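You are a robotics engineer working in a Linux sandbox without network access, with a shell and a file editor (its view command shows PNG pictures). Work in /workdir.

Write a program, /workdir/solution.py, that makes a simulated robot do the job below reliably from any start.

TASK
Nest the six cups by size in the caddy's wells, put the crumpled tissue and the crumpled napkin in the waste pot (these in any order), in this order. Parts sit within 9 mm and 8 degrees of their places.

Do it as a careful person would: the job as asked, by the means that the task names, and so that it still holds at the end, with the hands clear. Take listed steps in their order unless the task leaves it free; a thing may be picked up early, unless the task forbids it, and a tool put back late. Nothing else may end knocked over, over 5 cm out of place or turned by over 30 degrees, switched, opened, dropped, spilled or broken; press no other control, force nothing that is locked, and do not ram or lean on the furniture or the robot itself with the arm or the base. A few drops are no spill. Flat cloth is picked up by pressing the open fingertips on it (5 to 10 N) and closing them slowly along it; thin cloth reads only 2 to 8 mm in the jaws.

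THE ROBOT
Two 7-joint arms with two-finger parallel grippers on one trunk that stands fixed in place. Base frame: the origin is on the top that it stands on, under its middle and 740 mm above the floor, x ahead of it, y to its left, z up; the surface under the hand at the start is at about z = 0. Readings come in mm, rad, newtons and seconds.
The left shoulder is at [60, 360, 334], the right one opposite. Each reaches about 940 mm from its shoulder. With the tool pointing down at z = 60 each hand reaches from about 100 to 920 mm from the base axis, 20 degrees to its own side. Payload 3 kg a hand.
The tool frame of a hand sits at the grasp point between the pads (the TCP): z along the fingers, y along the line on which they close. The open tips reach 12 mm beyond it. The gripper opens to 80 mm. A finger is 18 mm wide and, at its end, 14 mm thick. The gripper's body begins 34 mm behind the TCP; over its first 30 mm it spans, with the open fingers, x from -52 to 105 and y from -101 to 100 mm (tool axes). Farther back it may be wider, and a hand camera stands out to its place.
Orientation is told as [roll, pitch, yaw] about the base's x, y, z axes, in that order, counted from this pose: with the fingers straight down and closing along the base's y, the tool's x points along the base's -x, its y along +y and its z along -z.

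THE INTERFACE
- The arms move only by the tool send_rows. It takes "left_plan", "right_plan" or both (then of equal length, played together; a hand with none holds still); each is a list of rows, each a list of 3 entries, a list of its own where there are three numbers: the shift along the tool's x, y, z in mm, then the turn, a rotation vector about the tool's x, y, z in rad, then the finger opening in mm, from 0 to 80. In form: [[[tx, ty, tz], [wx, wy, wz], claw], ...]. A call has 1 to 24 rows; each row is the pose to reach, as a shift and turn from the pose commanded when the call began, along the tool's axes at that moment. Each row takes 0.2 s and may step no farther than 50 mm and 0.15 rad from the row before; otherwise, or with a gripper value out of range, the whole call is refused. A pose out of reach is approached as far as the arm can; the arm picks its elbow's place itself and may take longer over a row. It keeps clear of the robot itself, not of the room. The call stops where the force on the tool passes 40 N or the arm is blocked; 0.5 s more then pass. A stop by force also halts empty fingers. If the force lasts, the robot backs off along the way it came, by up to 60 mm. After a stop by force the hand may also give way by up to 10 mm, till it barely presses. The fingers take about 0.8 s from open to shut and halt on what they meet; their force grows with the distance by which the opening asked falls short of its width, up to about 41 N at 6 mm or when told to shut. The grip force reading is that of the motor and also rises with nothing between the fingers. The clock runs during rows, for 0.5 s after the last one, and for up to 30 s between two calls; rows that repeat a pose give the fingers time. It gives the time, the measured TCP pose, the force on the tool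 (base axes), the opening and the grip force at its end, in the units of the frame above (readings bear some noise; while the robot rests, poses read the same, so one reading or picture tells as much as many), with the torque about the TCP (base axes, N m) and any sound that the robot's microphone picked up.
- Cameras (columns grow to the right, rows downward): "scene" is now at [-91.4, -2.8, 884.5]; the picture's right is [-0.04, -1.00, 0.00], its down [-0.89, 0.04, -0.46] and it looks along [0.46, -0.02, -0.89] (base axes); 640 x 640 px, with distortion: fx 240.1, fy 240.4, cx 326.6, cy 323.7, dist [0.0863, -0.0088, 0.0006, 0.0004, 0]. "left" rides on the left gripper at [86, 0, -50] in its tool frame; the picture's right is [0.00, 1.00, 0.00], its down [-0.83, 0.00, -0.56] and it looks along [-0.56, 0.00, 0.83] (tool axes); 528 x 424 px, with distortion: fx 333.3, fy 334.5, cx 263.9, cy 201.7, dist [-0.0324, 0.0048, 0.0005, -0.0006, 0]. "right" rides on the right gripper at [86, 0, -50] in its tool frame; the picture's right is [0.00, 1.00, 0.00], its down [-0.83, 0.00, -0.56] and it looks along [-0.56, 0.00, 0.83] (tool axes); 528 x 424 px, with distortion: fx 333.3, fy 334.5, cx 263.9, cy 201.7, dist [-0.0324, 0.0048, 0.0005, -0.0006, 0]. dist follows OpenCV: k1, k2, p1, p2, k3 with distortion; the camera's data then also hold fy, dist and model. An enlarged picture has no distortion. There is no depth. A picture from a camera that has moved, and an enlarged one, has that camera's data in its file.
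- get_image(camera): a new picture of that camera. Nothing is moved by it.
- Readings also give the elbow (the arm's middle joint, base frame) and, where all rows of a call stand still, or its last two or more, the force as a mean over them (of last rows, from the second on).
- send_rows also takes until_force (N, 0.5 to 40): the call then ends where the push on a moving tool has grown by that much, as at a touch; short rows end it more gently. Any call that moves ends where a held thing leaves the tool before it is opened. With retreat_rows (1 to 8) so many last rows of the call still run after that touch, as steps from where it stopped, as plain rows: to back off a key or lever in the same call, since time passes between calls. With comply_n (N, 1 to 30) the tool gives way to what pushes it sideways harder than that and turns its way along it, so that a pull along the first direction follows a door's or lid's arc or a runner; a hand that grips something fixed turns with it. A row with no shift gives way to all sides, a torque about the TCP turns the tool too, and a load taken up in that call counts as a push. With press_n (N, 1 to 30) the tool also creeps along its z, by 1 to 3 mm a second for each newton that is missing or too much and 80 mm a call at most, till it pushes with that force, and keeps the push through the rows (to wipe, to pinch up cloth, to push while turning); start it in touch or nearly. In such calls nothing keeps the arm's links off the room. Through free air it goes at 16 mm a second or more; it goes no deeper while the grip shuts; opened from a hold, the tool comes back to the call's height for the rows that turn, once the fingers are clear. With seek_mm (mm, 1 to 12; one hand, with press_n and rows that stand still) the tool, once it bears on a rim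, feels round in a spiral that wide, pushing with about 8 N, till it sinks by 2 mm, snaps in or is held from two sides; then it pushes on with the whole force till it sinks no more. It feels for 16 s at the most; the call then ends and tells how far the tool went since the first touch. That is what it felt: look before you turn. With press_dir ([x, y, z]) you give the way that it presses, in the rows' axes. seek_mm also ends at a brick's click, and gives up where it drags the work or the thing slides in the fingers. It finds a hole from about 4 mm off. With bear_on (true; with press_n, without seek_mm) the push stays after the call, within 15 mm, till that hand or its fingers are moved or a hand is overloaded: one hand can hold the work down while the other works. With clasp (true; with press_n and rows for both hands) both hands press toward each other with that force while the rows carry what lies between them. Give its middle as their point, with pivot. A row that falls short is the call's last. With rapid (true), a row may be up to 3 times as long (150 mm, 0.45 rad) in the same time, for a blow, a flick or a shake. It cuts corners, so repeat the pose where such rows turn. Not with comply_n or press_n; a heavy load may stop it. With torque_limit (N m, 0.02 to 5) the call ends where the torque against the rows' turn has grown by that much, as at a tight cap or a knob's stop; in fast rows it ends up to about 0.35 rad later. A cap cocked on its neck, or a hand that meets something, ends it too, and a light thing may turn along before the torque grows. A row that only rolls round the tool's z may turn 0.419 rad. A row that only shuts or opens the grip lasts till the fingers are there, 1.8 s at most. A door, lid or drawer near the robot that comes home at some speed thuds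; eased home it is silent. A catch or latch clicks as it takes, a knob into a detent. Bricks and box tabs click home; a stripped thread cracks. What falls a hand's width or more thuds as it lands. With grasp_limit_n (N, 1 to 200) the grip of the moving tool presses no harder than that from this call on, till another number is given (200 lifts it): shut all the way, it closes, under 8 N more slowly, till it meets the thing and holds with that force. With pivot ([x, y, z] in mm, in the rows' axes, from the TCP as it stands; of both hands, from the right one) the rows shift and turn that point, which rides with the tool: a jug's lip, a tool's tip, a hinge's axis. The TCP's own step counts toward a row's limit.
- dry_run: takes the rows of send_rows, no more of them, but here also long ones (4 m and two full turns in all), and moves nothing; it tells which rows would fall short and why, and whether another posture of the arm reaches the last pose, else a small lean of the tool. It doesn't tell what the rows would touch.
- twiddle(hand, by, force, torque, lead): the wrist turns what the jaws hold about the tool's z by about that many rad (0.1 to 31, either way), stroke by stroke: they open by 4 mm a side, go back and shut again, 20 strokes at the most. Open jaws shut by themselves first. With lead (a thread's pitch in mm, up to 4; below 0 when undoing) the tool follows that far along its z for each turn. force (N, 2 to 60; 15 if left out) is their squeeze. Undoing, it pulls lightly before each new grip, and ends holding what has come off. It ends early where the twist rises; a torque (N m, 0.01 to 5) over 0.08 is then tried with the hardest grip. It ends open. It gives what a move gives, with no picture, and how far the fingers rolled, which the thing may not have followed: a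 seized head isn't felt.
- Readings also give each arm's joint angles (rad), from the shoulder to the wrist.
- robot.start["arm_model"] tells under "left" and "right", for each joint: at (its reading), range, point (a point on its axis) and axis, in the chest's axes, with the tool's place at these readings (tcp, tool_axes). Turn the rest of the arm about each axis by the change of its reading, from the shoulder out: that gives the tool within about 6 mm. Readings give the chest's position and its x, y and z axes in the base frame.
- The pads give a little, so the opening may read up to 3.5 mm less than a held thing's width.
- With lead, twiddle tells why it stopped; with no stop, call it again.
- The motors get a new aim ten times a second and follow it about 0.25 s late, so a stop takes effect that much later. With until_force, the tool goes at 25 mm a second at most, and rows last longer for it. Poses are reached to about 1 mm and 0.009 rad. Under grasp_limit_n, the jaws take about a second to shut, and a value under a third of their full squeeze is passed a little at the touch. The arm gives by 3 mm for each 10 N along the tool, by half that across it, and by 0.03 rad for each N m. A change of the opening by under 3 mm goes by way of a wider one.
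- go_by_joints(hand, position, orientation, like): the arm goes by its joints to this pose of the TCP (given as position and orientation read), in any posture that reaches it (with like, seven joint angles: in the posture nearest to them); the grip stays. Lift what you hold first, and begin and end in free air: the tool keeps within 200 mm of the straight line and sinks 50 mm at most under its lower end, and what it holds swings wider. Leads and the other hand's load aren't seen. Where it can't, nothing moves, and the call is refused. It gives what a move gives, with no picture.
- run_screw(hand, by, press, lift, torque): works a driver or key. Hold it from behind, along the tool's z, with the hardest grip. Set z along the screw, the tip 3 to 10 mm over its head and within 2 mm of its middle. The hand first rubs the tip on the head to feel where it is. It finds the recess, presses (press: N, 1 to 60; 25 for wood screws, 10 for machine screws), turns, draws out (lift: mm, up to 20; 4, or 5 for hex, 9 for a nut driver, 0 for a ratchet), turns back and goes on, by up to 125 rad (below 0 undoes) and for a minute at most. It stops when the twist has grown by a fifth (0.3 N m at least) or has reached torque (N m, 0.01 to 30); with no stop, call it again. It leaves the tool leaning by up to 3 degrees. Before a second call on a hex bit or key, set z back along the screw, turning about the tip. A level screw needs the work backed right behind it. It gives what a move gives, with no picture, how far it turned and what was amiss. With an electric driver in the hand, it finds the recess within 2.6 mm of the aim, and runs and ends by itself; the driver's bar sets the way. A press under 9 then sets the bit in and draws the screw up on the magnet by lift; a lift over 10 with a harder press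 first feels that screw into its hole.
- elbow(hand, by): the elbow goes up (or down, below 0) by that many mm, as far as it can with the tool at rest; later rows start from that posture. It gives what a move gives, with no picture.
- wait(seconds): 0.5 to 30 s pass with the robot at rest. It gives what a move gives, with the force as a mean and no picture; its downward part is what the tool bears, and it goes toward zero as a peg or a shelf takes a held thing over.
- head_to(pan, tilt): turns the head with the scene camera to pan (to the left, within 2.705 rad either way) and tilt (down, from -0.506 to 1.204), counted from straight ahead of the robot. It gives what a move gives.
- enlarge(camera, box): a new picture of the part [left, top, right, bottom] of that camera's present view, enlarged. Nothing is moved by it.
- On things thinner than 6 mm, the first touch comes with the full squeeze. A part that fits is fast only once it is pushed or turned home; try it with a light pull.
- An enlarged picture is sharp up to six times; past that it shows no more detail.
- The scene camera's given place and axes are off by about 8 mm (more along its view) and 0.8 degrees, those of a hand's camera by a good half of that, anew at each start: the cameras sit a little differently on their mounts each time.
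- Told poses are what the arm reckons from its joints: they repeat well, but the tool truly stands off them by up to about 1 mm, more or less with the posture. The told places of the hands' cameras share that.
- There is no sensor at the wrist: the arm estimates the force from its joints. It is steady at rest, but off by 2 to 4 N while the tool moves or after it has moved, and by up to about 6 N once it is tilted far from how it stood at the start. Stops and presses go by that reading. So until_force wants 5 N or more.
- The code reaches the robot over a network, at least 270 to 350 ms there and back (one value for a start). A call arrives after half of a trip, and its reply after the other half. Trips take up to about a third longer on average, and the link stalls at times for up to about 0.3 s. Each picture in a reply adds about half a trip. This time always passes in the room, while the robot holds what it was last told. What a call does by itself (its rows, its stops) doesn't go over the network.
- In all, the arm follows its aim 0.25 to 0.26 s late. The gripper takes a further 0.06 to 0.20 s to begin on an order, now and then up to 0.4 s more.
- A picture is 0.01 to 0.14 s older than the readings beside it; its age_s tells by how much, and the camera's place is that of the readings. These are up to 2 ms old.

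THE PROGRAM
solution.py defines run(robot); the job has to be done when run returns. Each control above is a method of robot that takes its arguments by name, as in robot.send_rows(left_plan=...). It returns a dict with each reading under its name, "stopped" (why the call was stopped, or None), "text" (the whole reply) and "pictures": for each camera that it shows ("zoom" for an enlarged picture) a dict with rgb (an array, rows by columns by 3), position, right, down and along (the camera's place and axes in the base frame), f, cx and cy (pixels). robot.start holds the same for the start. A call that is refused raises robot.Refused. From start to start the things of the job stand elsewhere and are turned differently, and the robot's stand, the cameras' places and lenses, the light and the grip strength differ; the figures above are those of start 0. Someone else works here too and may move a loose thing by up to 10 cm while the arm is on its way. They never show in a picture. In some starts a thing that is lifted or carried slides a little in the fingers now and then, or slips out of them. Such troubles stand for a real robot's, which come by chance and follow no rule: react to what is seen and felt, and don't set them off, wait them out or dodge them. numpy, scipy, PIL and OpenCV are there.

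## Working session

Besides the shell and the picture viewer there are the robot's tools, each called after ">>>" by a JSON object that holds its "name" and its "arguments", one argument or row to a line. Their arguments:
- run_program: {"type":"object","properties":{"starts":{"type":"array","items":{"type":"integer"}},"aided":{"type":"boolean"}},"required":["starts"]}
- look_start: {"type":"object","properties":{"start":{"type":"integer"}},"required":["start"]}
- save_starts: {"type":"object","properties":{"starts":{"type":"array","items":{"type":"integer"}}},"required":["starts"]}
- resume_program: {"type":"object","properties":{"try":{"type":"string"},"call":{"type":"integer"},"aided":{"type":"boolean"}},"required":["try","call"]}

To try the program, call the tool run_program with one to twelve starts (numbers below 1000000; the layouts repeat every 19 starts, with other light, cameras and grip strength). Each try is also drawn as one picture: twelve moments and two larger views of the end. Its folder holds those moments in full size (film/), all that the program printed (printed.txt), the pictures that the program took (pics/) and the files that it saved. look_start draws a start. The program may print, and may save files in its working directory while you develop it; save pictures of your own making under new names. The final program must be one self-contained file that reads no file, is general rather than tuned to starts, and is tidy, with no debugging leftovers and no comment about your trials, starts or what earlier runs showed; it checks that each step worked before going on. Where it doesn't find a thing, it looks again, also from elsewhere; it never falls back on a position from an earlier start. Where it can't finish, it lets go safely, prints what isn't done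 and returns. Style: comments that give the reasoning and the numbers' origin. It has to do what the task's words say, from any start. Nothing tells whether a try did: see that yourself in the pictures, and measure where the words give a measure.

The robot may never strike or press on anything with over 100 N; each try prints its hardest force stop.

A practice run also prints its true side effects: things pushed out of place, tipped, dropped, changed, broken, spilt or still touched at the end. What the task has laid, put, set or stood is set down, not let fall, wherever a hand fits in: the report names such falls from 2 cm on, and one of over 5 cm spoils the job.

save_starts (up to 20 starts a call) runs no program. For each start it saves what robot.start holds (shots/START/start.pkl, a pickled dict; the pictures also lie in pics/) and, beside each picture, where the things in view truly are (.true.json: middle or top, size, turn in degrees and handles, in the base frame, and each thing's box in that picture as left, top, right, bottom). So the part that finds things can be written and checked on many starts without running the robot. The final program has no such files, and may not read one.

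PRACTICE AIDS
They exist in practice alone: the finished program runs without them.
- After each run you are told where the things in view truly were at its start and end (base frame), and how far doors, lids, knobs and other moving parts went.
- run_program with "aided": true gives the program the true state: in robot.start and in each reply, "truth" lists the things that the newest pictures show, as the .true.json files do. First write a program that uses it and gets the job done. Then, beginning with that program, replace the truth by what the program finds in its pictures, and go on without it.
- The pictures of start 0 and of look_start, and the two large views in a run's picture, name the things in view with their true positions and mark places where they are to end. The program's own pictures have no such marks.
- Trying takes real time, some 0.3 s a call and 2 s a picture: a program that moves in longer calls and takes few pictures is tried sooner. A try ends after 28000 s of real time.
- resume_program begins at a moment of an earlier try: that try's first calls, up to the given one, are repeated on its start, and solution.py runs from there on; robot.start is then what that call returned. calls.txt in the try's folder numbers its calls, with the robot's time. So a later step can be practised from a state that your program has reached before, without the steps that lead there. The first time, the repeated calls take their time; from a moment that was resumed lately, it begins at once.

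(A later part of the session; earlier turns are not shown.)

```bash
cd /workdir && ls && wc -l src/* && cat build.py && cat src/a_head.py src/b_things.py
```

```text
build.py
dev.py
ds.py
e1.py
e2.py
e3.py
e4.py
e5.py
e6.py
e7.py
e8.py
e9.py
ed.py
exp_base.py
geo.py
lg.sh
m.png
m2.png
mont.py
obs.pkl
pics
runs
shots
show.py
solution.py
src
start0
t1.py
t10.py
t11.py
t12.py
t13.py
t14.py
t15.py
t16.py
t17.py
t2.py
t3.py
t4.py
t5.py
t6.py
t7.py
t8.py
t9.py
vis.py
x1.py
xb.sh
   23 src/a_head.py
  111 src/b_things.py
  294 src/c_view.py
  215 src/d_arm.py
  140 src/e_room.py
  509 src/f_job.py
    1 src/lay.py
   45 src/z_dev.py
 1338 total
import sys,re
parts=['a_head','b_things','c_view','d_arm','e_room','f_job']
s=''.join(open(f'/workdir/src/{p}.py').read() for p in parts)
if 'final' in sys.argv:
    s=''.join(l for l in s.splitlines(True) if not l.rstrip().endswith('#DEV'))
    s=re.sub(r'Refused as why:\n(?!.*why)','Refused:\n',s)
else: s+=open('/workdir/src/z_dev.py').read()
open('/workdir/solution.py','w').write(s); compile(s,'solution.py','exec'); print(len(s.splitlines()),'lines')
"""Nest the six cups by size in the caddy's wells, then put the two paper wads in its waste pot.

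Each thing is handled in one round: survey the table with the head camera, choose an arm and hand
poses that are clear and in reach, look again with the hand camera from close by, pick, carry, set
down by touch, and check the result in a picture.

A large cup (93 mm) is wider than the jaws (80 mm), and a finger outside a cup would land on the
rim of the cup below it. So cups are held from inside, on the backs of the spread fingers.
The small cups go first, because the large stack would leave the hand no room over the small well.

Lengths are in mm and angles in rad, in the base frame unless noted.
"""
import re
from dataclasses import dataclass, replace
from functools import cached_property
from itertools import chain, islice, product

import cv2
import numpy as np
from scipy.ndimage import binary_fill_holes, gaussian_filter1d
from scipy.optimize import least_squares
from scipy.spatial.transform import Rotation


# ---------------------------------------------------------------------------------------------
# The things. Their sizes are measured in pictures; their places are found anew each time.
# ---------------------------------------------------------------------------------------------


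@dataclass(frozen=True)
class Kind:
    name: str
    count: int
    height: float   # of a cup: to the middle of its rim's 3 mm bead
    radius: float   # of a cup: that of the bead's middle


@dataclass(frozen=True)
class CupSize(Kind):
    foot: float   # radius of the bottom
    tint: tuple   # weights of red, green and blue that set its wall off from grey
    pitch: float   # from rim to rim in a nested stack
    well_u: float   # its well's place along the caddy
    well_radius: float
    well_height: float
    slim: float   # finger gap that enters the cup with 8 mm or more to spare all round
    touch: float   # finger gap at which the fingers' backs meet the wall
    depth: float   # TCP under the rim; 6 mm lower the fingers' slanted part would bear on the rim


ORANGE, DARK = (1.0, 0.0, -1.0), (0.0, -1.0, 0.0)
SMALL = CupSize("small cup", 3, 67.0, 28.85, foot=21.0, tint=ORANGE, pitch=9.0, well_u=0.0,
                well_radius=27.7, well_height=36.4, slim=4.0, touch=23.0, depth=1.0)
LARGE = CupSize("large cup", 3, 154.0, 44.55, foot=28.5, tint=DARK, pitch=13.0, well_u=-79.0,
                well_radius=35.85, well_height=48.4, slim=24.0, touch=55.0, depth=3.0)
WAD = Kind("paper wad", 2, 26.0, 20.0)   # the tissue and the napkin are handled alike
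ORDER = (SMALL, LARGE, WAD)

# The caddy's frame: u along the board toward the pot, v across, the origin in the board's middle.
BOARD, BOARD_TOP = (125.0, 56.0), 14.0   # half length and half width; the floor of wells and pot
POT, POT_U, POT_TOP, POT_WALL = (40.0, 49.5), 81.0, 69.0, 4.5   # outer half sizes
TABLE = (np.array([40.0, -580.0]), np.array([760.0, 580.0]))   # the part that the arms can serve
MIDDLE = np.array([450.0, 0.0])   # both arms reach it with ease
UP = np.array([0.0, 0.0, 1.0])


class Setback(Exception):
    """A step didn't work out. The table is then surveyed again and the round begins anew."""


def wrap(angle):
    return (angle + np.pi) % (2 * np.pi) - np.pi


def turn_z(angle):
    c, s = np.cos(angle), np.sin(angle)
    return np.array([[c, -s, 0], [s, c, 0], [0, 0, 1.0]])


def unit(angle):
    return np.stack([np.cos(angle), np.sin(angle)], -1)


def around(count):
    return unit(np.arange(count) * 2 * np.pi / count)


def lifted(xy, z):
    xy = np.asarray(xy, float)
    return np.concatenate([xy, np.broadcast_to(z, xy.shape[:-1])[..., None]], -1)


def apart(a, b):
    """The distance between two places, seen from above."""
    return float(np.hypot(a[0] - b[0], a[1] - b[1]))


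def box_distance(local, half):
    """The distance to a box about the origin, below 0 inside it."""
    over = abs(local) - half
    return np.linalg.norm(np.maximum(over, 0), axis=-1) + np.minimum(over.max(-1), 0)


def cone(foot, foot_radius, rim, rim_radius):
    """Points round both ends of an upright cup."""
    flat = lifted(around(24), 0.0)
    return np.concatenate([foot + foot_radius * flat, rim + rim_radius * flat])


@dataclass(eq=False)
class Thing:
    kind: Kind
    at: np.ndarray
    outline: np.ndarray = None   # of a wad, seen from above

    def width(self, heading):
        return float(np.ptp(self.outline @ unit(heading)))


@dataclass
class Caddy:
    at: np.ndarray
    yaw: float

    def place(self, u, v=0.0):
        return self.at + u * unit(self.yaw) + v * unit(self.yaw + np.pi / 2)

    def local(self, xy):
        return (xy - self.at) @ turn_z(self.yaw)[:2, :2]

    def corners(self, u, half, *heights):
        return np.array([[*self.place(u + a * half[0], b * half[1]), z]
                         for a in (-1, 1) for b in (-1, 1) for z in heights])
```

```bash
cd /workdir && cat src/c_view.py
```

```text
# ---------------------------------------------------------------------------------------------
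# Pictures. There is no depth, so each thing is sought in a top view at its own known height.
# ---------------------------------------------------------------------------------------------


class View:
    """A picture with its camera. Colours are logarithms, counted from the picture's median (the
    grey table), which removes the camera's brightness and colour cast."""

    def __init__(self, camera, picture):
        self.camera, self.picture = camera, picture
        self.logs = np.log(picture["rgb"].astype(np.float32) + 6)   # the 6 damps the grain in the dark
        self.light = self.tint((1 / 3, 1 / 3, 1 / 3))
        self.warm = self.tint(ORANGE)   # also high on wood and on the brown napkin
        self.focal = np.array([picture["f"], picture.get("fy", picture["f"])])
        self.middle = np.array([picture["cx"], picture["cy"]])
        self.distortion = np.array(picture.get("dist", np.zeros(5)), float)
        self.blind = np.zeros(self.light.shape, np.uint8)
        self.mounted(np.zeros(6))

    def tint(self, weights):
        channel = self.logs @ np.float32(weights)
        return channel - np.median(channel)

    def mounted(self, mount):
        """Correct the camera's told place by a shift and a rotation vector, in its own axes."""
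        told = np.array([self.picture[axis] for axis in ("right", "down", "along")])
        self.position = self.picture["position"] + mount[:3] @ told
        self.axes = Rotation.from_rotvec(mount[3:]).as_matrix() @ told
        return self

    def project(self, points):
        seen = (points - self.position) @ self.axes.T
        # Clipping keeps points that are behind the camera or far outside from folding back in.
        x, y = np.moveaxis(np.clip(seen[..., :2] / np.maximum(seen[..., 2:], 1e-3), -1.6, 1.6), -1, 0)
        k1, k2, p1, p2, _ = self.distortion
        r2 = x * x + y * y
        radial = 1 + k1 * r2 + k2 * r2 * r2
        bent = [x * radial + 2 * p1 * x * y + p2 * (r2 + 2 * x * x),
                y * radial + 2 * p2 * x * y + p1 * (r2 + 2 * y * y)]
        return np.stack(bent, -1) * self.focal + self.middle

    def on_level(self, pixels, z):
        """The xy where these pixels' rays meet the level plane at z."""
        flat = ((pixels - self.middle) / self.focal).reshape(-1, 1, 2)
        rays = lifted(cv2.undistortPoints(flat, np.eye(3), self.distortion)[:, 0], 1.0) @ self.axes
        return self.position[:2] + rays[:, :2] * ((z - self.position[2]) / rays[:, 2])[:, None]

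    def sample(self, channel, points):
        """The channel's values at a 2-D array of points; NaN where the picture doesn't show them."""
        known = np.where(self.blind, np.float32(np.nan), channel)
        return cv2.remap(known, self.project(points).astype(np.float32), None, cv2.INTER_LINEAR,
                         borderValue=np.nan)

    def shown(self, points):
        """The share of these points that lies in the picture's usable part."""
        return np.isfinite(self.sample(self.light, points[None])).mean()

    def hide(self, points):
        """From now on, leave out the part of the picture that the hull of these points covers."""
        if ((points - self.position) @ self.axes[2]).min() > 10:
            cv2.fillConvexPoly(self.blind, cv2.convexHull(self.project(points).astype(np.int32)), 1)


def joined(left, right):
    """One picture from two enlargements that lie side by side in the same camera's view."""
    scale = left["f"] / right["f"]
    move = np.array([[scale, 0, left["cx"] - scale * right["cx"]], [0, scale, left["cy"] - scale * right["cy"]]])
    rows, columns = left["rgb"].shape[:2]
    size = int(move[0, 2] + scale * right["rgb"].shape[1]), rows
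    rgb = cv2.warpAffine(right["rgb"], move, size, borderMode=cv2.BORDER_REPLICATE)
    rgb[:, :columns] = left["rgb"]
    return {**left, "rgb": rgb}


def grid(low, high, step):
    """The xy of a top view's cells, indexed [x, y]."""
    return np.stack(np.meshgrid(*(np.arange(a, b, step) for a, b in zip(low, high)), indexing="ij"), -1)


def shifted(image, offset):
    """The top view, read at each cell plus an offset in cells (one for all, or one for each)."""
    rows, columns = np.indices(image.shape, np.float32)
    offset = np.float32(offset)
    return cv2.remap(image, columns + offset[..., 1], rows + offset[..., 0], cv2.INTER_LINEAR, borderValue=np.nan)


SPOKES = around(90)


@dataclass
class Ring:
    """A level, bright ring in one picture: a cup's rim or a well's edge."""
    view: View
    z: float   # the height and the radius that it was sought with
    sought: float
    at: np.ndarray
    radius: float
    share: float   # of its round that was traced
    pixels: np.ndarray

    @property
    def centre(self):
        """Its middle in space: a ring that looks too wide is that much nearer to the camera."""
        camera = self.view.position
        return camera + (lifted(self.at, self.z) - camera) * self.sought / self.radius


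def flank(view, points, spokes):
    """The level step across a 3 mm bead; longer where it is seen at a slant."""
    ray = points - view.position
    return 3.0 * np.hypot(1, (ray[..., :2] * spokes).sum(-1) / ray[..., 2])[..., None] * spokes


def bead_scores(view, spokes, middles, radii):
    """How much like a rim's bead the picture is, up to 2, for each spoke and each circle. A bead is
    brighter than the cup's inside and differs from what lies outside; in the hand's shade the table
    may outshine it. Each of its two edges counts half at a contrast of 0.1, ten times the grain."""
    points = middles + lifted(np.reshape(radii, (-1, 1)) * spokes[:, None], 0.0)
    step = lifted(flank(view, points, spokes[:, None]), 0.0)

    def rise(channel, edge):
        inside, outside = (view.sample(cv2.GaussianBlur(channel, (0, 0), 0.8), points + (edge + side) * step)
                           for side in (-0.3, 0.3))
        return gaussian_filter1d(np.nan_to_num(outside - inside), 1.5, axis=0)

    inner, outer = rise(view.light, -0.5), np.hypot(rise(view.light, 0.5), rise(view.warm, 0.5) / 2)
    return inner / (abs(inner) + 0.1) + outer / (outer + 0.1)


def trace_ring(view, at, sought, z, slack=4.0, least=0.3):
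    """Find a rim or edge within slack of the given circle, over at least that share of its round."""
    circle, step = np.array([*at, sought], float), 0.25
    offsets = np.arange(-12, 12.1, step)
    for reach, swell in ((slack, 1.5), (1.0, 0.75)):   # try shifts and radii: first coarsely, then finely
        scores = bead_scores(view, SPOKES, lifted(circle[:2], z), circle[2] + offsets)
        tries = np.stack(np.meshgrid(*(np.linspace(-a, a, n) for a, n in ((reach, 17), (reach, 17), (swell, 7)))), -1).reshape(-1, 3)
        index = np.round((tries @ lifted(SPOKES, 1.0).T - offsets[0]) / step).astype(int).clip(0, len(offsets) - 1)
        total = scores[np.arange(len(SPOKES)), index].mean(1) - 0.01 * (circle[2] + tries[:, 2] - sought) ** 2
        circle += tries[total.argmax()]
    offsets = np.arange(-1.5, 1.6, step)
    scores = bead_scores(view, SPOKES, lifted(circle[:2], z), circle[2] + offsets)
    crests = offsets[scores.argmax(1)]
    clear = (scores.max(1) > 0.9) & (abs(crests) < 1.1)
    if clear.mean() >= least:
        pixels = view.project(lifted(circle[:2] + (circle[2] + crests)[clear, None] * SPOKES[clear], z))
        return Ring(view, z, sought, circle[:2], circle[2], clear.mean(), pixels)


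def find_rings(view, radius, z, low, high, least=0.6):
    """The rims of this radius and height between low and high, the most complete first.
    Chance arcs on other things make up about half a round at most."""
    step = 1.5
    cells = grid(low - radius - 6, high + radius + 6, step)
    light = view.sample(cv2.GaussianBlur(view.light, (0, 0), 0.7), lifted(cells, z))
    votes = np.zeros_like(light)
    for spoke in around(36)[:18]:
        side = flank(view, lifted(cells[::8, ::8], z), spoke) * 1.15 / step
        side = cv2.resize(np.float32(side), light.shape[::-1])
        flanks = shifted(light, side), shifted(light, -side)
        ridge = (light - np.maximum(*flanks)) / 0.06
        for sign, outer in zip((1, -1), flanks):
            vote = np.nan_to_num(np.clip(np.maximum(ridge, np.minimum((outer - light) / 0.3, 0.6)), 0, 1))
            votes += np.nan_to_num(shifted(vote, sign * spoke * radius / step)) / 36
    rings = []
    for _ in range(10):
        at = cells[np.unravel_index(votes.argmax(), votes.shape)]
        if votes.max() < least / 2.5:
            break
        votes[np.linalg.norm(cells - at, axis=-1) < radius] = 0
        ring = trace_ring(view, at, radius, z, least=least)
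        if ring and abs(ring.radius / radius - 1) < 0.07:   # an uncorrected camera is off by up to 4 %
            rings.append(ring)
    return sorted(rings, key=lambda ring: -ring.share)


def facing_spokes(view, at):
    """Directions from a cup's axis to the third of its round that faces the camera."""
    toward = view.position - at
    return unit(np.arctan2(toward[1], toward[0]) + np.linspace(-1.05, 1.05, 21))


def find_held_rim(view, size, near):
    """The middle of a held cup's rim; None if there is none. The fingers keep it in place
    sideways, so only its height is sought."""
    middles = near + np.arange(-24, 8, 0.5)[:, None] * UP
    scores = gaussian_filter1d(bead_scores(view, facing_spokes(view, near), middles, size.radius).mean(0), 1.0)
    LOG('rim contrast %.2f' % scores.max(), 2)  #DEV
    return middles[scores.argmax()] if scores.max() > 1.2 else None   # a rim scores 1.6


def find_foot(view, size, near):
    """The middle of a held cup's bottom, from the edge that it turns to the camera; None if unclear."""
    spokes, middles = facing_spokes(view, near), grid(near[:2] - 16, near[:2] + 16, 0.5).reshape(-1, 1, 2)
    tint = cv2.GaussianBlur(view.tint(size.tint), (0, 0), 1.0)
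    inside, outside = (view.sample(tint, lifted(middles + (size.foot + step) * spokes, near[2])) for step in (-1, 1))
    contrast = np.nan_to_num(inside - outside).mean(1)   # about 0.4 at either cup
    LOG('foot contrast %.2f' % contrast.max(), 2)  #DEV
    return lifted(middles[contrast.argmax(), 0], near[2]) if contrast.max() > 0.12 else None


def find_caddy(view, low, high):
    """The caddy with its middle between low and high, or None. The pattern is wood inside the board's
    outline and none outside, and the pot's black top edge with lighter things beside it."""
    step, reach = 5.0, 150.0   # the reach takes in the board at any yaw
    cells = grid(low - reach, high + reach + step, step)
    wood = np.clip(view.sample(view.warm, lifted(cells, BOARD_TOP)) / 0.5, 0, 1)
    dark = np.clip(-view.sample(view.light, lifted(cells, POT_TOP)) / 0.7, -0.5, 1.5)
    wood, dark = np.nan_to_num(wood, nan=0.3), np.nan_to_num(dark, nan=0.3)
    offsets = grid([-reach, -reach], [reach + 1, reach + 1], step)
    best, caddy = 0.65, None   # half of what it scores in full view
    for yaw in np.arange(0, 2 * np.pi, 0.1):
        local = Caddy(np.zeros(2), yaw).local(offsets)
        edge = box_distance(local, BOARD) / 15
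        board = -edge * np.exp(-edge ** 2) * (local[..., 0] < POT_U - POT[0])
        edge = (box_distance(local - [POT_U, 0], POT) + POT_WALL / 2) / 7.5
        pot = (1 - 2 * edge ** 2) * np.exp(-edge ** 2)
        score = sum(cv2.matchTemplate(image, np.float32(2 * (shape - shape.mean()) / abs(shape).sum()), cv2.TM_CCORR)
                    for image, shape in ((wood, board), (dark, pot)))
        if score.max() > best:
            best, caddy = score.max(), Caddy(cells[np.unravel_index(score.argmax(), score.shape)] + reach, yaw)
    LOG('caddy score %s %.2f' % (view.camera, best), 2)  #DEV
    return caddy and align_caddy(view, align_caddy(view, caddy, 2.5), 0.8)


def align_caddy(view, rough, step):
    """Shift and turn the caddy by up to five steps, till board and pot lie on their outlines.
    A side that faces the camera is outlined by its lower edge, any other by its upper one."""
    camera, shifts = rough.local(view.position[:2]), grid([-5, -5], [6, 6], 1.0).reshape(-1, 1, 2) * step
    yaws, scores = rough.yaw + np.arange(-5, 6) * step / 150, 0
    for u, half, low, high, channel in ((0, BOARD, 0, BOARD_TOP, view.warm), (POT_U, POT, BOARD_TOP, POT_TOP, -view.light)):
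        normals = np.repeat(around(4).round(), 12, axis=0)
        edges = (normals + normals[:, ::-1] * np.tile(np.linspace(-0.85, 0.85, 12), 4)[:, None]) * half + [u, 0]
        heights = np.where(((camera - edges) * normals).sum(1) > 0, low, high)
        inside, outside = (view.sample(cv2.GaussianBlur(channel, (0, 0), 1.0), lifted(np.concatenate(
            [rough.at + shifts + (edges + side * normals) @ turn_z(yaw)[:2, :2].T for yaw in yaws]), heights))
            for side in (-step - 0.5, step + 0.5))
        scores = scores + np.nan_to_num(np.tanh(np.maximum(inside - outside, 0))).sum(1)
    turn, shift = divmod(scores.argmax(), len(shifts))
    return Caddy(rough.at + shifts[shift, 0], yaws[turn])


def creased(view, cells, z):
    """The cells (1 mm) that creased things cover. The white tissue can be as grey as the table and
    the napkin is as brown as wood, but only they have crisp edges: the table's shades are soft."""
    crispness = 0
    for channel, weight in ((view.light, 1.0), (view.warm, 0.5)):
        top = view.sample(cv2.GaussianBlur(channel, (0, 0), 0.8), lifted(cells, z))
        top = cv2.GaussianBlur(top, (5, 5), 0.8)
        crispness = crispness + weight * np.hypot(*np.gradient(top - cv2.GaussianBlur(top, (9, 9), 2.5)))
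    seen = np.isfinite(crispness)
    grain = np.median(crispness[seen]) if seen.any() else 0.0
    marked = np.uint8(np.nan_to_num(crispness) > max(0.008, 3.5 * grain))
    small, wide = (cv2.getStructuringElement(cv2.MORPH_ELLIPSE, (mm, mm)) for mm in (7, 15))
    solid = binary_fill_holes(cv2.morphologyEx(marked, cv2.MORPH_CLOSE, small))
    return cv2.morphologyEx(np.uint8(solid), cv2.MORPH_OPEN, wide)   # sheds lines and specks


def find_wads(view, low, high):
    """Compact, creased patches of a wad's size: 35 by 41 mm, and up to 14 more with blur and slant."""
    cells = grid(low - 40, high + 40, 1.0)
    wads = []
    for line in cv2.findContours(creased(view, cells, WAD.height / 2), cv2.RETR_EXTERNAL, cv2.CHAIN_APPROX_NONE)[0]:
        outline = cells[line[:, 0, 1], line[:, 0, 0]]
        widths = np.ptp(outline @ around(24).T, axis=0)
        if widths.min() > 27 and widths.max() < 64 and cv2.contourArea(line) > 0.62 * widths.min() * widths.max():
            wads.append(Thing(WAD, (outline.min(0) + outline.max(0)) / 2, outline))
    return [wad for wad in wads if (TABLE[0] < wad.at).all() and (wad.at < TABLE[1]).all()]


def fit_mounts(rings):
    """The errors of the cameras' mounts that make all sightings of each ring agree, and the misfit.
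    Uncorrected, the head camera misplaces things by up to 25 mm and a hand camera by up to 11."""
    cameras = ("scene", "left", "right")
    spreads = np.array([[8, 8, 15, 0.014, 0.014, 0.014]] + [[4.5, 4.5, 8, 0.008, 0.008, 0.008]] * 2)   # as told
    firsts, owners = [], []
    for ring in rings:   # two cups of a size stand at least 58 mm apart
        same = [i for i, first in enumerate(firsts) if first.z == ring.z and apart(first.at, ring.at) < 40]
        owners.append(same[0] if same else len(firsts))
        firsts += [] if same else [ring]

    def misfits(guess):
        mounts, middles = guess[:18].reshape(3, 6) * spreads, guess[18:].reshape(-1, 2)
        parts = [guess[:18]]
        for ring, owner in zip(rings, owners):
            view = ring.view.mounted(mounts[cameras.index(ring.view.camera)])
            off = np.linalg.norm(view.on_level(ring.pixels[::6], ring.z) - middles[owner], axis=1) - ring.sought
            parts.append(off / 2.5)   # 15 such points count as the arm's own error of under 1 mm
        return np.concatenate(parts)

    fit = least_squares(misfits, np.concatenate([np.zeros(18), *(ring.at for ring in firsts)]), loss="soft_l1")
    return dict(zip(cameras, fit.x[:18].reshape(3, 6) * spreads)), 2.5 * np.percentile(abs(fit.fun[18:]), 90)
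```

```bash
cd /workdir && cat src/d_arm.py src/e_room.py
```

```text
# ---------------------------------------------------------------------------------------------
# Moving the arms
# ---------------------------------------------------------------------------------------------

DOWN = np.diag([-1.0, 1.0, -1.0])   # tool axes at orientation [0, 0, 0]
SIDE = {"left": 1.0, "right": -1.0}
CAMERA_PLACE = np.array([86.0, 0.0, -50.0])   # in the tool frame
CAMERA_SLANT = 0.595   # the hand camera's axis off the tool's z, toward the fingers
WRIST_BACK, WRIST_OFFSET = 207.0, 88.0   # from the arm model: TCP to wrist axis, and its side step
TOUCH = 7.0   # N; the force reading is off by up to 4 N while the tool moves


@dataclass(eq=False)
class Pose:
    """A TCP pose: fingers down, leaned, then turned by yaw (not wrapped, which keeps the wrist's
    winding). The lean turns with the hand, so a held cup stays upright while only yaw changes."""
    at: np.ndarray
    yaw: float
    lean: np.ndarray

    @cached_property
    def axes(self):
        return turn_z(self.yaw) @ Rotation.from_rotvec(self.lean).as_matrix() @ DOWN

    def moved(self, at):
        return Pose(np.array(at, float), self.yaw, self.lean)

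    def at_height(self, z):
        return self.moved(lifted(self.at[:2], z))

    def toward(self, other, share):
        return Pose(self.at + share * (other.at - self.at), self.yaw + share * (other.yaw - self.yaw),
                    self.lean + share * (other.lean - self.lean))

    def to_base(self, points):
        return self.at + points @ self.axes.T

    def to_tool(self, points):
        return (points - self.at) @ self.axes


def pitched(angle):
    """The lean that keeps the jaws' line level; above 0 it raises the camera's side of the hand."""
    return np.array([0.0, angle, 0.0])


class Arm:
    def __init__(self, robot, name):
        self.robot, self.name, self.side = robot, name, SIDE[name]
        self.chest = np.array(robot.start["chest position"])
        self.model = robot.start["arm_model"][name]
        self.shoulder = self.chest + self.model["point"][0]
        self.reply = robot.start
        self.opening = 80.0
        self.aim = self.measured(0.0)
        self.facing = None   # set while it is parked

    def reading(self, what):
        return np.array(self.reply[f"{self.name}_{what}"])

    @property
    def gap(self):
        return float(self.reading("finger_gap"))

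    def measured(self, near_yaw=None):
        near_yaw = self.aim.yaw if near_yaw is None else near_yaw
        turn = Rotation.from_euler("xyz", self.reading("orientation"))
        _, _, z, w = turn.as_quat()
        yaw = near_yaw + wrap(2 * np.arctan2(z, w) - near_yaw)
        return Pose(self.reading("position"), yaw, Rotation.from_matrix(turn_z(-yaw) @ turn.as_matrix()).as_rotvec())

    def forward(self, joints):
        """The TCP and the tool's axes at these joint angles."""
        turn, shift = np.eye(3), self.chest
        for angle, at, point, axis in zip(joints, self.model["at"], self.model["point"], self.model["axis"]):
            place = turn @ point + shift
            turn = turn @ Rotation.from_rotvec((angle - at) * np.array(axis)).as_matrix()
            shift = place - turn @ point
        return turn @ self.model["tcp"] + shift, turn @ np.array(self.model["tool_axes"]).T

    def bearing(self, at):
        return float(np.arctan2(at[1] - self.shoulder[1], at[0] - self.shoulder[0]))

    def wound(self, at, yaw):
        """The same yaw, wound into the last joint's range, whose middle is 45 degrees inward."""
        middle = self.bearing(at) - self.side * np.pi / 4
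        return middle + wrap(yaw - middle)

    def wrist(self, pose):
        """Where the wrist's joint is when it lies toward the shoulder, as it does in easy postures."""
        axis = pose.axes[:, 2]
        back = pose.at - WRIST_BACK * axis
        inward = np.cross(axis, np.cross(self.shoulder - back, axis))
        return back + WRIST_OFFSET * inward / np.linalg.norm(inward)

    def strain(self, pose):
        """A rough cost of a pose for this arm, infinite where it is plainly out of reach.
        It only ranks candidates; dry_run has the last word."""
        span = np.linalg.norm(self.wrist(pose) - self.shoulder)
        twist = abs(pose.yaw - self.bearing(pose.at) + self.side * np.pi / 4)
        # The elbow's range lets shoulder and wrist be 213 to 719 apart, and the arm gains some 40 more
        # at the near end by swinging the wrist aside. The last joint turns 2.86 either way.
        if not 172 < span < 712 or twist > 2.75:
            return np.inf
        return max(0, 290 - span) / 25 + max(0, span - 640) / 25 + max(0, twist - 1.6) ** 2

    def rows(self, poses):
        rows, turn = [], np.zeros(3)
        for pose in poses:
            short = Rotation.from_matrix(self.aim.axes.T @ pose.axes).as_rotvec()
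            # Past half a turn, the same pose has to be told the long way round to follow on smoothly.
            long = short * (1 - 2 * np.pi / max(np.linalg.norm(short), 1e-9))
            turn = min(short, long, key=lambda way: np.linalg.norm(way - turn))
            rows.append([self.aim.to_tool(pose.at).tolist(), turn.tolist(), self.opening])
        return rows

    def between(self, start, goal, share):
        """A pose on the straight way, pushed outward where that would cut in toward the shoulder."""
        pose = start.toward(goal, share)
        least = min(330.0, apart(start.at, self.shoulder), apart(goal.at, self.shoulder))
        pose.at[:2] += (pose.at - self.shoulder)[:2] * max(0.0, least / apart(pose.at, self.shoulder) - 1)
        return pose

    def first_miss(self, *goals):
        """The index of the first of these poses that the arm can't follow from where it is, else None."""
        poses, owners, last = [], [], self.aim
        for index, goal in enumerate(goals):
            count = 1 + int(max(apart(goal.at, last.at) / 200, abs(goal.yaw - last.yaw) / 1.4))
            poses += [self.between(last, goal, (i + 1) / count) for i in range(count)]
            owners += [index] * count
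            last = goal
        try:
            text = self.robot.dry_run(**{f"{self.name}_plan": self.rows(poses)})["text"]
        except self.robot.Refused as why:
            LOG('dry refused %s' % why)  #DEV
            return len(goals) - 1
        if "fall short" in text: LOG('dry %s of %d: %s' % (self.name, len(poses), text[:230]), 2)  #DEV
        short = re.search(r"fall short\D*(\d+)", text)
        return owners[int(short[1]) - 1] if short else None

    def send(self, poses, **options):
        """Play one call's rows. True if the tool got to the last of them."""
        self.facing = None
        self.reply = self.robot.send_rows(**{f"{self.name}_plan": self.rows(poses)}, **options)
        goal, now = poses[-1], self.measured(poses[-1].yaw)
        arrived = (not self.reply["stopped"] and np.linalg.norm(now.at - goal.at) < 6
                   and abs(now.yaw - goal.yaw) + np.linalg.norm(now.lean - goal.lean) < 0.06)
        if not arrived: LOG('short %s goal %s now %s: %s' % (self.name, goal.at.round(1), now.at.round(1), self.reply["stopped"]))  #DEV
        # Rows count from the commanded pose, which is not reported. After a stop it is the measured
        # one; otherwise half of the difference is taken over, so that no offset can build up.
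        self.aim = goal.toward(now, 0.5) if arrived else self.measured((self.aim.yaw + goal.yaw) / 2)
        return arrived

    def attempt(self, goal, step=45.0, **options):
        """Move to a pose, easing in and out. True if it got there without a stop."""
        start = self.aim
        turn = abs(goal.yaw - start.yaw) + np.linalg.norm(goal.lean - start.lean)
        way = np.array([self.between(start, goal, share).at for share in np.linspace(0, 1, 21)])
        length = 20 * np.linalg.norm(np.diff(way, axis=0), axis=1).max()
        count = int(max(length / step, turn / 0.135)) + 1   # a row may go 50 mm and 0.15 rad
        shares = np.cumsum([0.4] + [1.0] * count + [0.4] if count > 1 else [1.0])
        poses = [self.between(start, goal, share) for share in shares / shares[-1]]
        return all(self.send(poses[i:i + 24], **options) for i in range(0, len(poses), 24))

    def go(self, goal, step=45.0, **options):
        if not self.attempt(goal, step, **options):
            raise Setback(f"the {self.name} arm stopped short ({self.reply['stopped'] or 'out of reach'})")

    def rise(self, z):
        if self.aim.at[2] < z - 1:
            self.attempt(self.aim.at_height(z), step=30.0)

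    def fingers(self, opening, **options):
        self.opening = float(np.clip(opening, 0, 80))
        aim = self.aim
        if self.send([aim], **options):
            self.aim = aim

    def park(self, facing=None):
        """Stand the upper arm upright, with the hand high and swung outward: clear of the head
        camera's view and of the other arm. Joints 1 and 3 then share an axis, so the shoulder's
        wide housing can be turned to show its slim side toward the heading `facing`."""
        outward = self.side * 0.55
        facing = outward if facing is None else float(np.clip(facing, -1.5, 1.5))
        if self.facing is not None and abs(facing - self.facing) < 0.15:
            return
        # The last joint differs with the facing, as a move to the very same pose is skipped.
        joints = [-self.side * facing, 0.0, -self.side * (outward - facing), 1.55, 0.0, 1.59, 0.5 * facing]
        at, axes = self.forward(joints)
        self.rise(300.0)   # a move by joints may sink by 50 mm, and the large stack is 196 high
        try:
            self.reply = self.robot.go_by_joints(
                hand=self.name, position=at.tolist(), like=joints,
                orientation=Rotation.from_matrix(axes @ DOWN).as_euler("xyz").tolist())
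            self.aim = self.measured(outward)
        except self.robot.Refused as why:
            LOG('park refused %s' % why)  #DEV
            self.attempt(Pose(at, outward, pitched(0.0)))
        self.facing = facing

    def viewpoint(self, target, yaw, slant, height):
        """The pose at that height from which the hand camera sees target, slant off the vertical."""
        pose = Pose(np.zeros(3), self.wound(target, yaw), pitched(CAMERA_SLANT - slant))
        camera = pose.to_base(CAMERA_PLACE)
        reach = (height + camera[2]) * np.tan(slant - 0.06)   # a little farther from the fingers
        return pose.moved(lifted(target - camera[:2] - reach * unit(yaw), height))

    def hide_fingers(self, view):
        """Leave them out of a picture, with a margin: 21 wide, 15 thick at the tip and 27 at the hand's body."""
        for side in (-1, 1):
            view.hide(self.measured().to_base(np.array([[x, side * (self.gap / 2 + y), z] for x in (-13, 13)
                                                        for y, z in ((-2, 15), (17, 15), (-2, -34), (32, -34))])))
        return view


# ---------------------------------------------------------------------------------------------
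# What stands where, and the room that it leaves for a hand
# ---------------------------------------------------------------------------------------------


def block(xs, ys, zs):
    """Points that fill a box, at most 15 mm apart."""
    sides = [np.linspace(a, b, int((b - a) / 15) + 2) for a, b in (xs, ys, zs)]
    return np.stack(np.meshgrid(*sides), -1).reshape(-1, 3)


def column_distance(points, columns):
    """From each point to the nearest of some upright cylinders (x, y, radius, top), below 0 inside."""
    x, y, radius, top = np.array(columns, float).T
    beside, above = np.hypot(points[:, :1] - x, points[:, 1:2] - y) - radius, points[:, 2:] - top
    return (np.hypot(np.maximum(beside, 0), np.maximum(above, 0)) + np.minimum(np.maximum(beside, above), 0)).min(1)


# The hand without its fingers, in the tool frame: as told, and measured where nothing was told.
HAND = np.concatenate([
    block((-31, 31), (-103, 103), (-110, -33)),   # the gripper's body
    block((-55, -40), (-18, 18), (-86, -44)),   # the box on its back
    block((40, 113), (-17, 17), (-89, -47)),   # the camera on its stalk
    lifted(95 * around(24), -112.0),   # the arm's last link, whichever way its bulge points
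    lifted(60 * around(12), -200.0)])
WRIST_RADIUS = 75.0
WAD_OPENING = 62.0   # a wad's length and 10 mm on either side
OPEN_FINGERS = np.array([[x, side * (WAD_OPENING / 2 + y), z] for side in (-1, 1) for x in (-10, 10)
                         for y, z in ((0, 12), (15, 12), (15, -6), (27, -24))])


class Room:
    def __init__(self, arms):
        self.arms = arms
        # As columns: the camera's post with its clamp, and each arm's plate and upright links.
        self.own = [(0, 0, 30, 900), (0, 0, 55, 80), (55, 0, 40, 40)] + [
            (*arm.shoulder[:2], radius, top) for arm in arms for radius, top in ((105, 30), (80, 150), (65, 650))]
        self.caddy = None
        self.loose = []   # the things on the table
        self.done = dict.fromkeys(ORDER, 0)   # how many are in the caddy

    def things(self, kind):
        return [thing for thing in self.loose if thing.kind is kind]

    def missing(self, kind):
        return kind.count - self.done[kind] - len(self.things(kind))

    def seat(self, size):
        """The height of the next cup's foot."""
        return BOARD_TOP + self.done[size] * size.pitch

    def mouth(self, size):
        """The radius and height of the ring that the next cup enters: the well's or the top cup's."""
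        if self.done[size]:
            return size.radius, self.seat(size) - size.pitch + size.height
        return size.well_radius, size.well_height

    def columns(self, skip=None):
        """The loose things and the two stacks."""
        found = [(*thing.at, thing.kind.radius + 2, thing.kind.height + 2) for thing in self.loose if thing is not skip]
        for size in (SMALL, LARGE):
            radius, top = self.mouth(size)
            found.append((*self.caddy.place(size.well_u), radius + 2, top + 2))
        return found

    def tallest(self):
        return max(top for *_, top in self.columns() + [(POT_TOP,)])

    def distance(self, points, skip=None):
        """From each point to the nearest thing or the wall."""
        local = lifted(self.caddy.local(points[:, :2]), points[:, 2])
        # The wall is at least 730 ahead, and well behind the farthest thing.
        wall = max([720.0] + [thing.at[0] + 115 for thing in self.loose])
        return np.min([column_distance(points, self.columns(skip)), wall - points[:, 0],
                       box_distance(local, (*BOARD, BOARD_TOP)), box_distance(local - [POT_U, 0, 0], (*POT, POT_TOP))], axis=0)

    def clearance(self, arm, pose, skip=None, shape=HAND):
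        """Everything stands on the table, so what is clear at a pose is clear straight above it too."""
        points = pose.to_base(shape)
        gaps = self.distance(np.vstack([points, arm.wrist(pose)]), skip)
        return min(gaps[:-1].min(), gaps[-1] - WRIST_RADIUS, points[:len(HAND), 2].min())

    def cost(self, arm, pose, travel, skip=None, shape=HAND):
        """How awkward it is to come down to a pose from the travel height; infinite under 6 mm of room."""
        strain = max(arm.strain(pose), arm.strain(pose.at_height(travel)))
        room = self.clearance(arm, pose, skip, shape) if strain < np.inf else 0
        if room < 6:
            return np.inf
        # The arm keeps clear of the robot by itself, but near it a refusal is likely.
        own = column_distance(np.vstack([pose.to_base(HAND), arm.wrist(pose)]), self.own)
        own = min(own[:-1].min(), own[-1] - WRIST_RADIUS)
        return (strain + (max(0, 30 - room) / 9) ** 2 + max(0, 30 - own) / 8
                + 6 * pose.lean @ pose.lean - 5 * min(0, pose.lean[1]))

    def in_sight(self, view, thing):
        """Whether the picture has to show a thing that is there: framed, and with nothing in the way."""
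        top = lifted(thing.at + thing.kind.radius * around(8), thing.kind.height)
        rays = top + np.linspace(0.02, 0.9, 40)[:, None, None] * (view.position - top)
        rays = rays[rays[..., 0] > 60]   # the head camera looks past its own post
        return (view.shown(top) == 1 and (self.distance(rays, thing) > 0).all() and (column_distance(rays, self.own) > 0).all()
                and all((np.linalg.norm(rays - arm.shoulder, axis=1) > 145).all() for arm in self.arms))

    def note(self, view, kind, seen):
        """Take over what a picture shows of a kind, and keep what it couldn't have shown."""
        unseen = [old for old in self.things(kind)
                  if all(apart(old.at, new.at) > 30 for new in seen) and not self.in_sight(view, old)]
        wanted = kind.count - self.done[kind]
        if len(seen) + len(unseen) > wanted:   # one has been moved: most likely the nearest
            unseen.sort(key=lambda old: -min((apart(old.at, new.at) for new in seen), default=0))
        self.loose = [thing for thing in self.loose if thing.kind is not kind] + (seen + unseen)[:wanted]

    def take_stock(self, view, low, high):
        """Find the loose things in a picture, the tall ones first, as they hide what is behind them.
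        Returns the cups' rims. What was found is left out of the picture from then on."""
        view.hide(self.caddy.corners(0, np.add(BOARD, 4), 0, BOARD_TOP))
        view.hide(self.caddy.corners(POT_U, np.add(POT, 4), 0, POT_TOP + 2))
        for size in (SMALL, LARGE):
            (radius, top), well = self.mouth(size), self.caddy.place(size.well_u)
            view.hide(cone(lifted(well, BOARD_TOP), size.well_radius + 4, lifted(well, top + 2), radius + 6))
        rims = []
        for size in (LARGE, SMALL):
            found = find_rings(view, size.radius, size.height, low, high)
            self.note(view, size, [Thing(size, ring.at) for ring in found])
            rims += found
            for cup in self.things(size):
                view.hide(cone(lifted(cup.at, 0), size.foot + 4, lifted(cup.at, size.height + 1), size.radius + 4))
        # Bolts on the robot's plates look creased too.
        self.note(view, WAD, [wad for wad in find_wads(view, low, high)
                              if all(apart(wad.at, column) > column[2] + 15 for column in self.own)])
        return rims

    def free_spots(self, thing):
        """Places where a thing could stand with room for a hand, the nearest to the table's middle first."""
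        spots = grid([280, -400], [601, 401], 40.0).reshape(-1, 2)
        rooms = np.minimum(self.distance(lifted(spots, 5.0), thing), column_distance(lifted(spots, 5.0), self.own))
        spots = [spot for spot, room in zip(spots, rooms) if room > thing.kind.radius + 45 and apart(spot, thing.at) > 100
                 and all(apart(spot, other.at) > 150 for other in self.loose if other is not thing)]
        return sorted(spots, key=lambda spot: apart(spot, MIDDLE))
```

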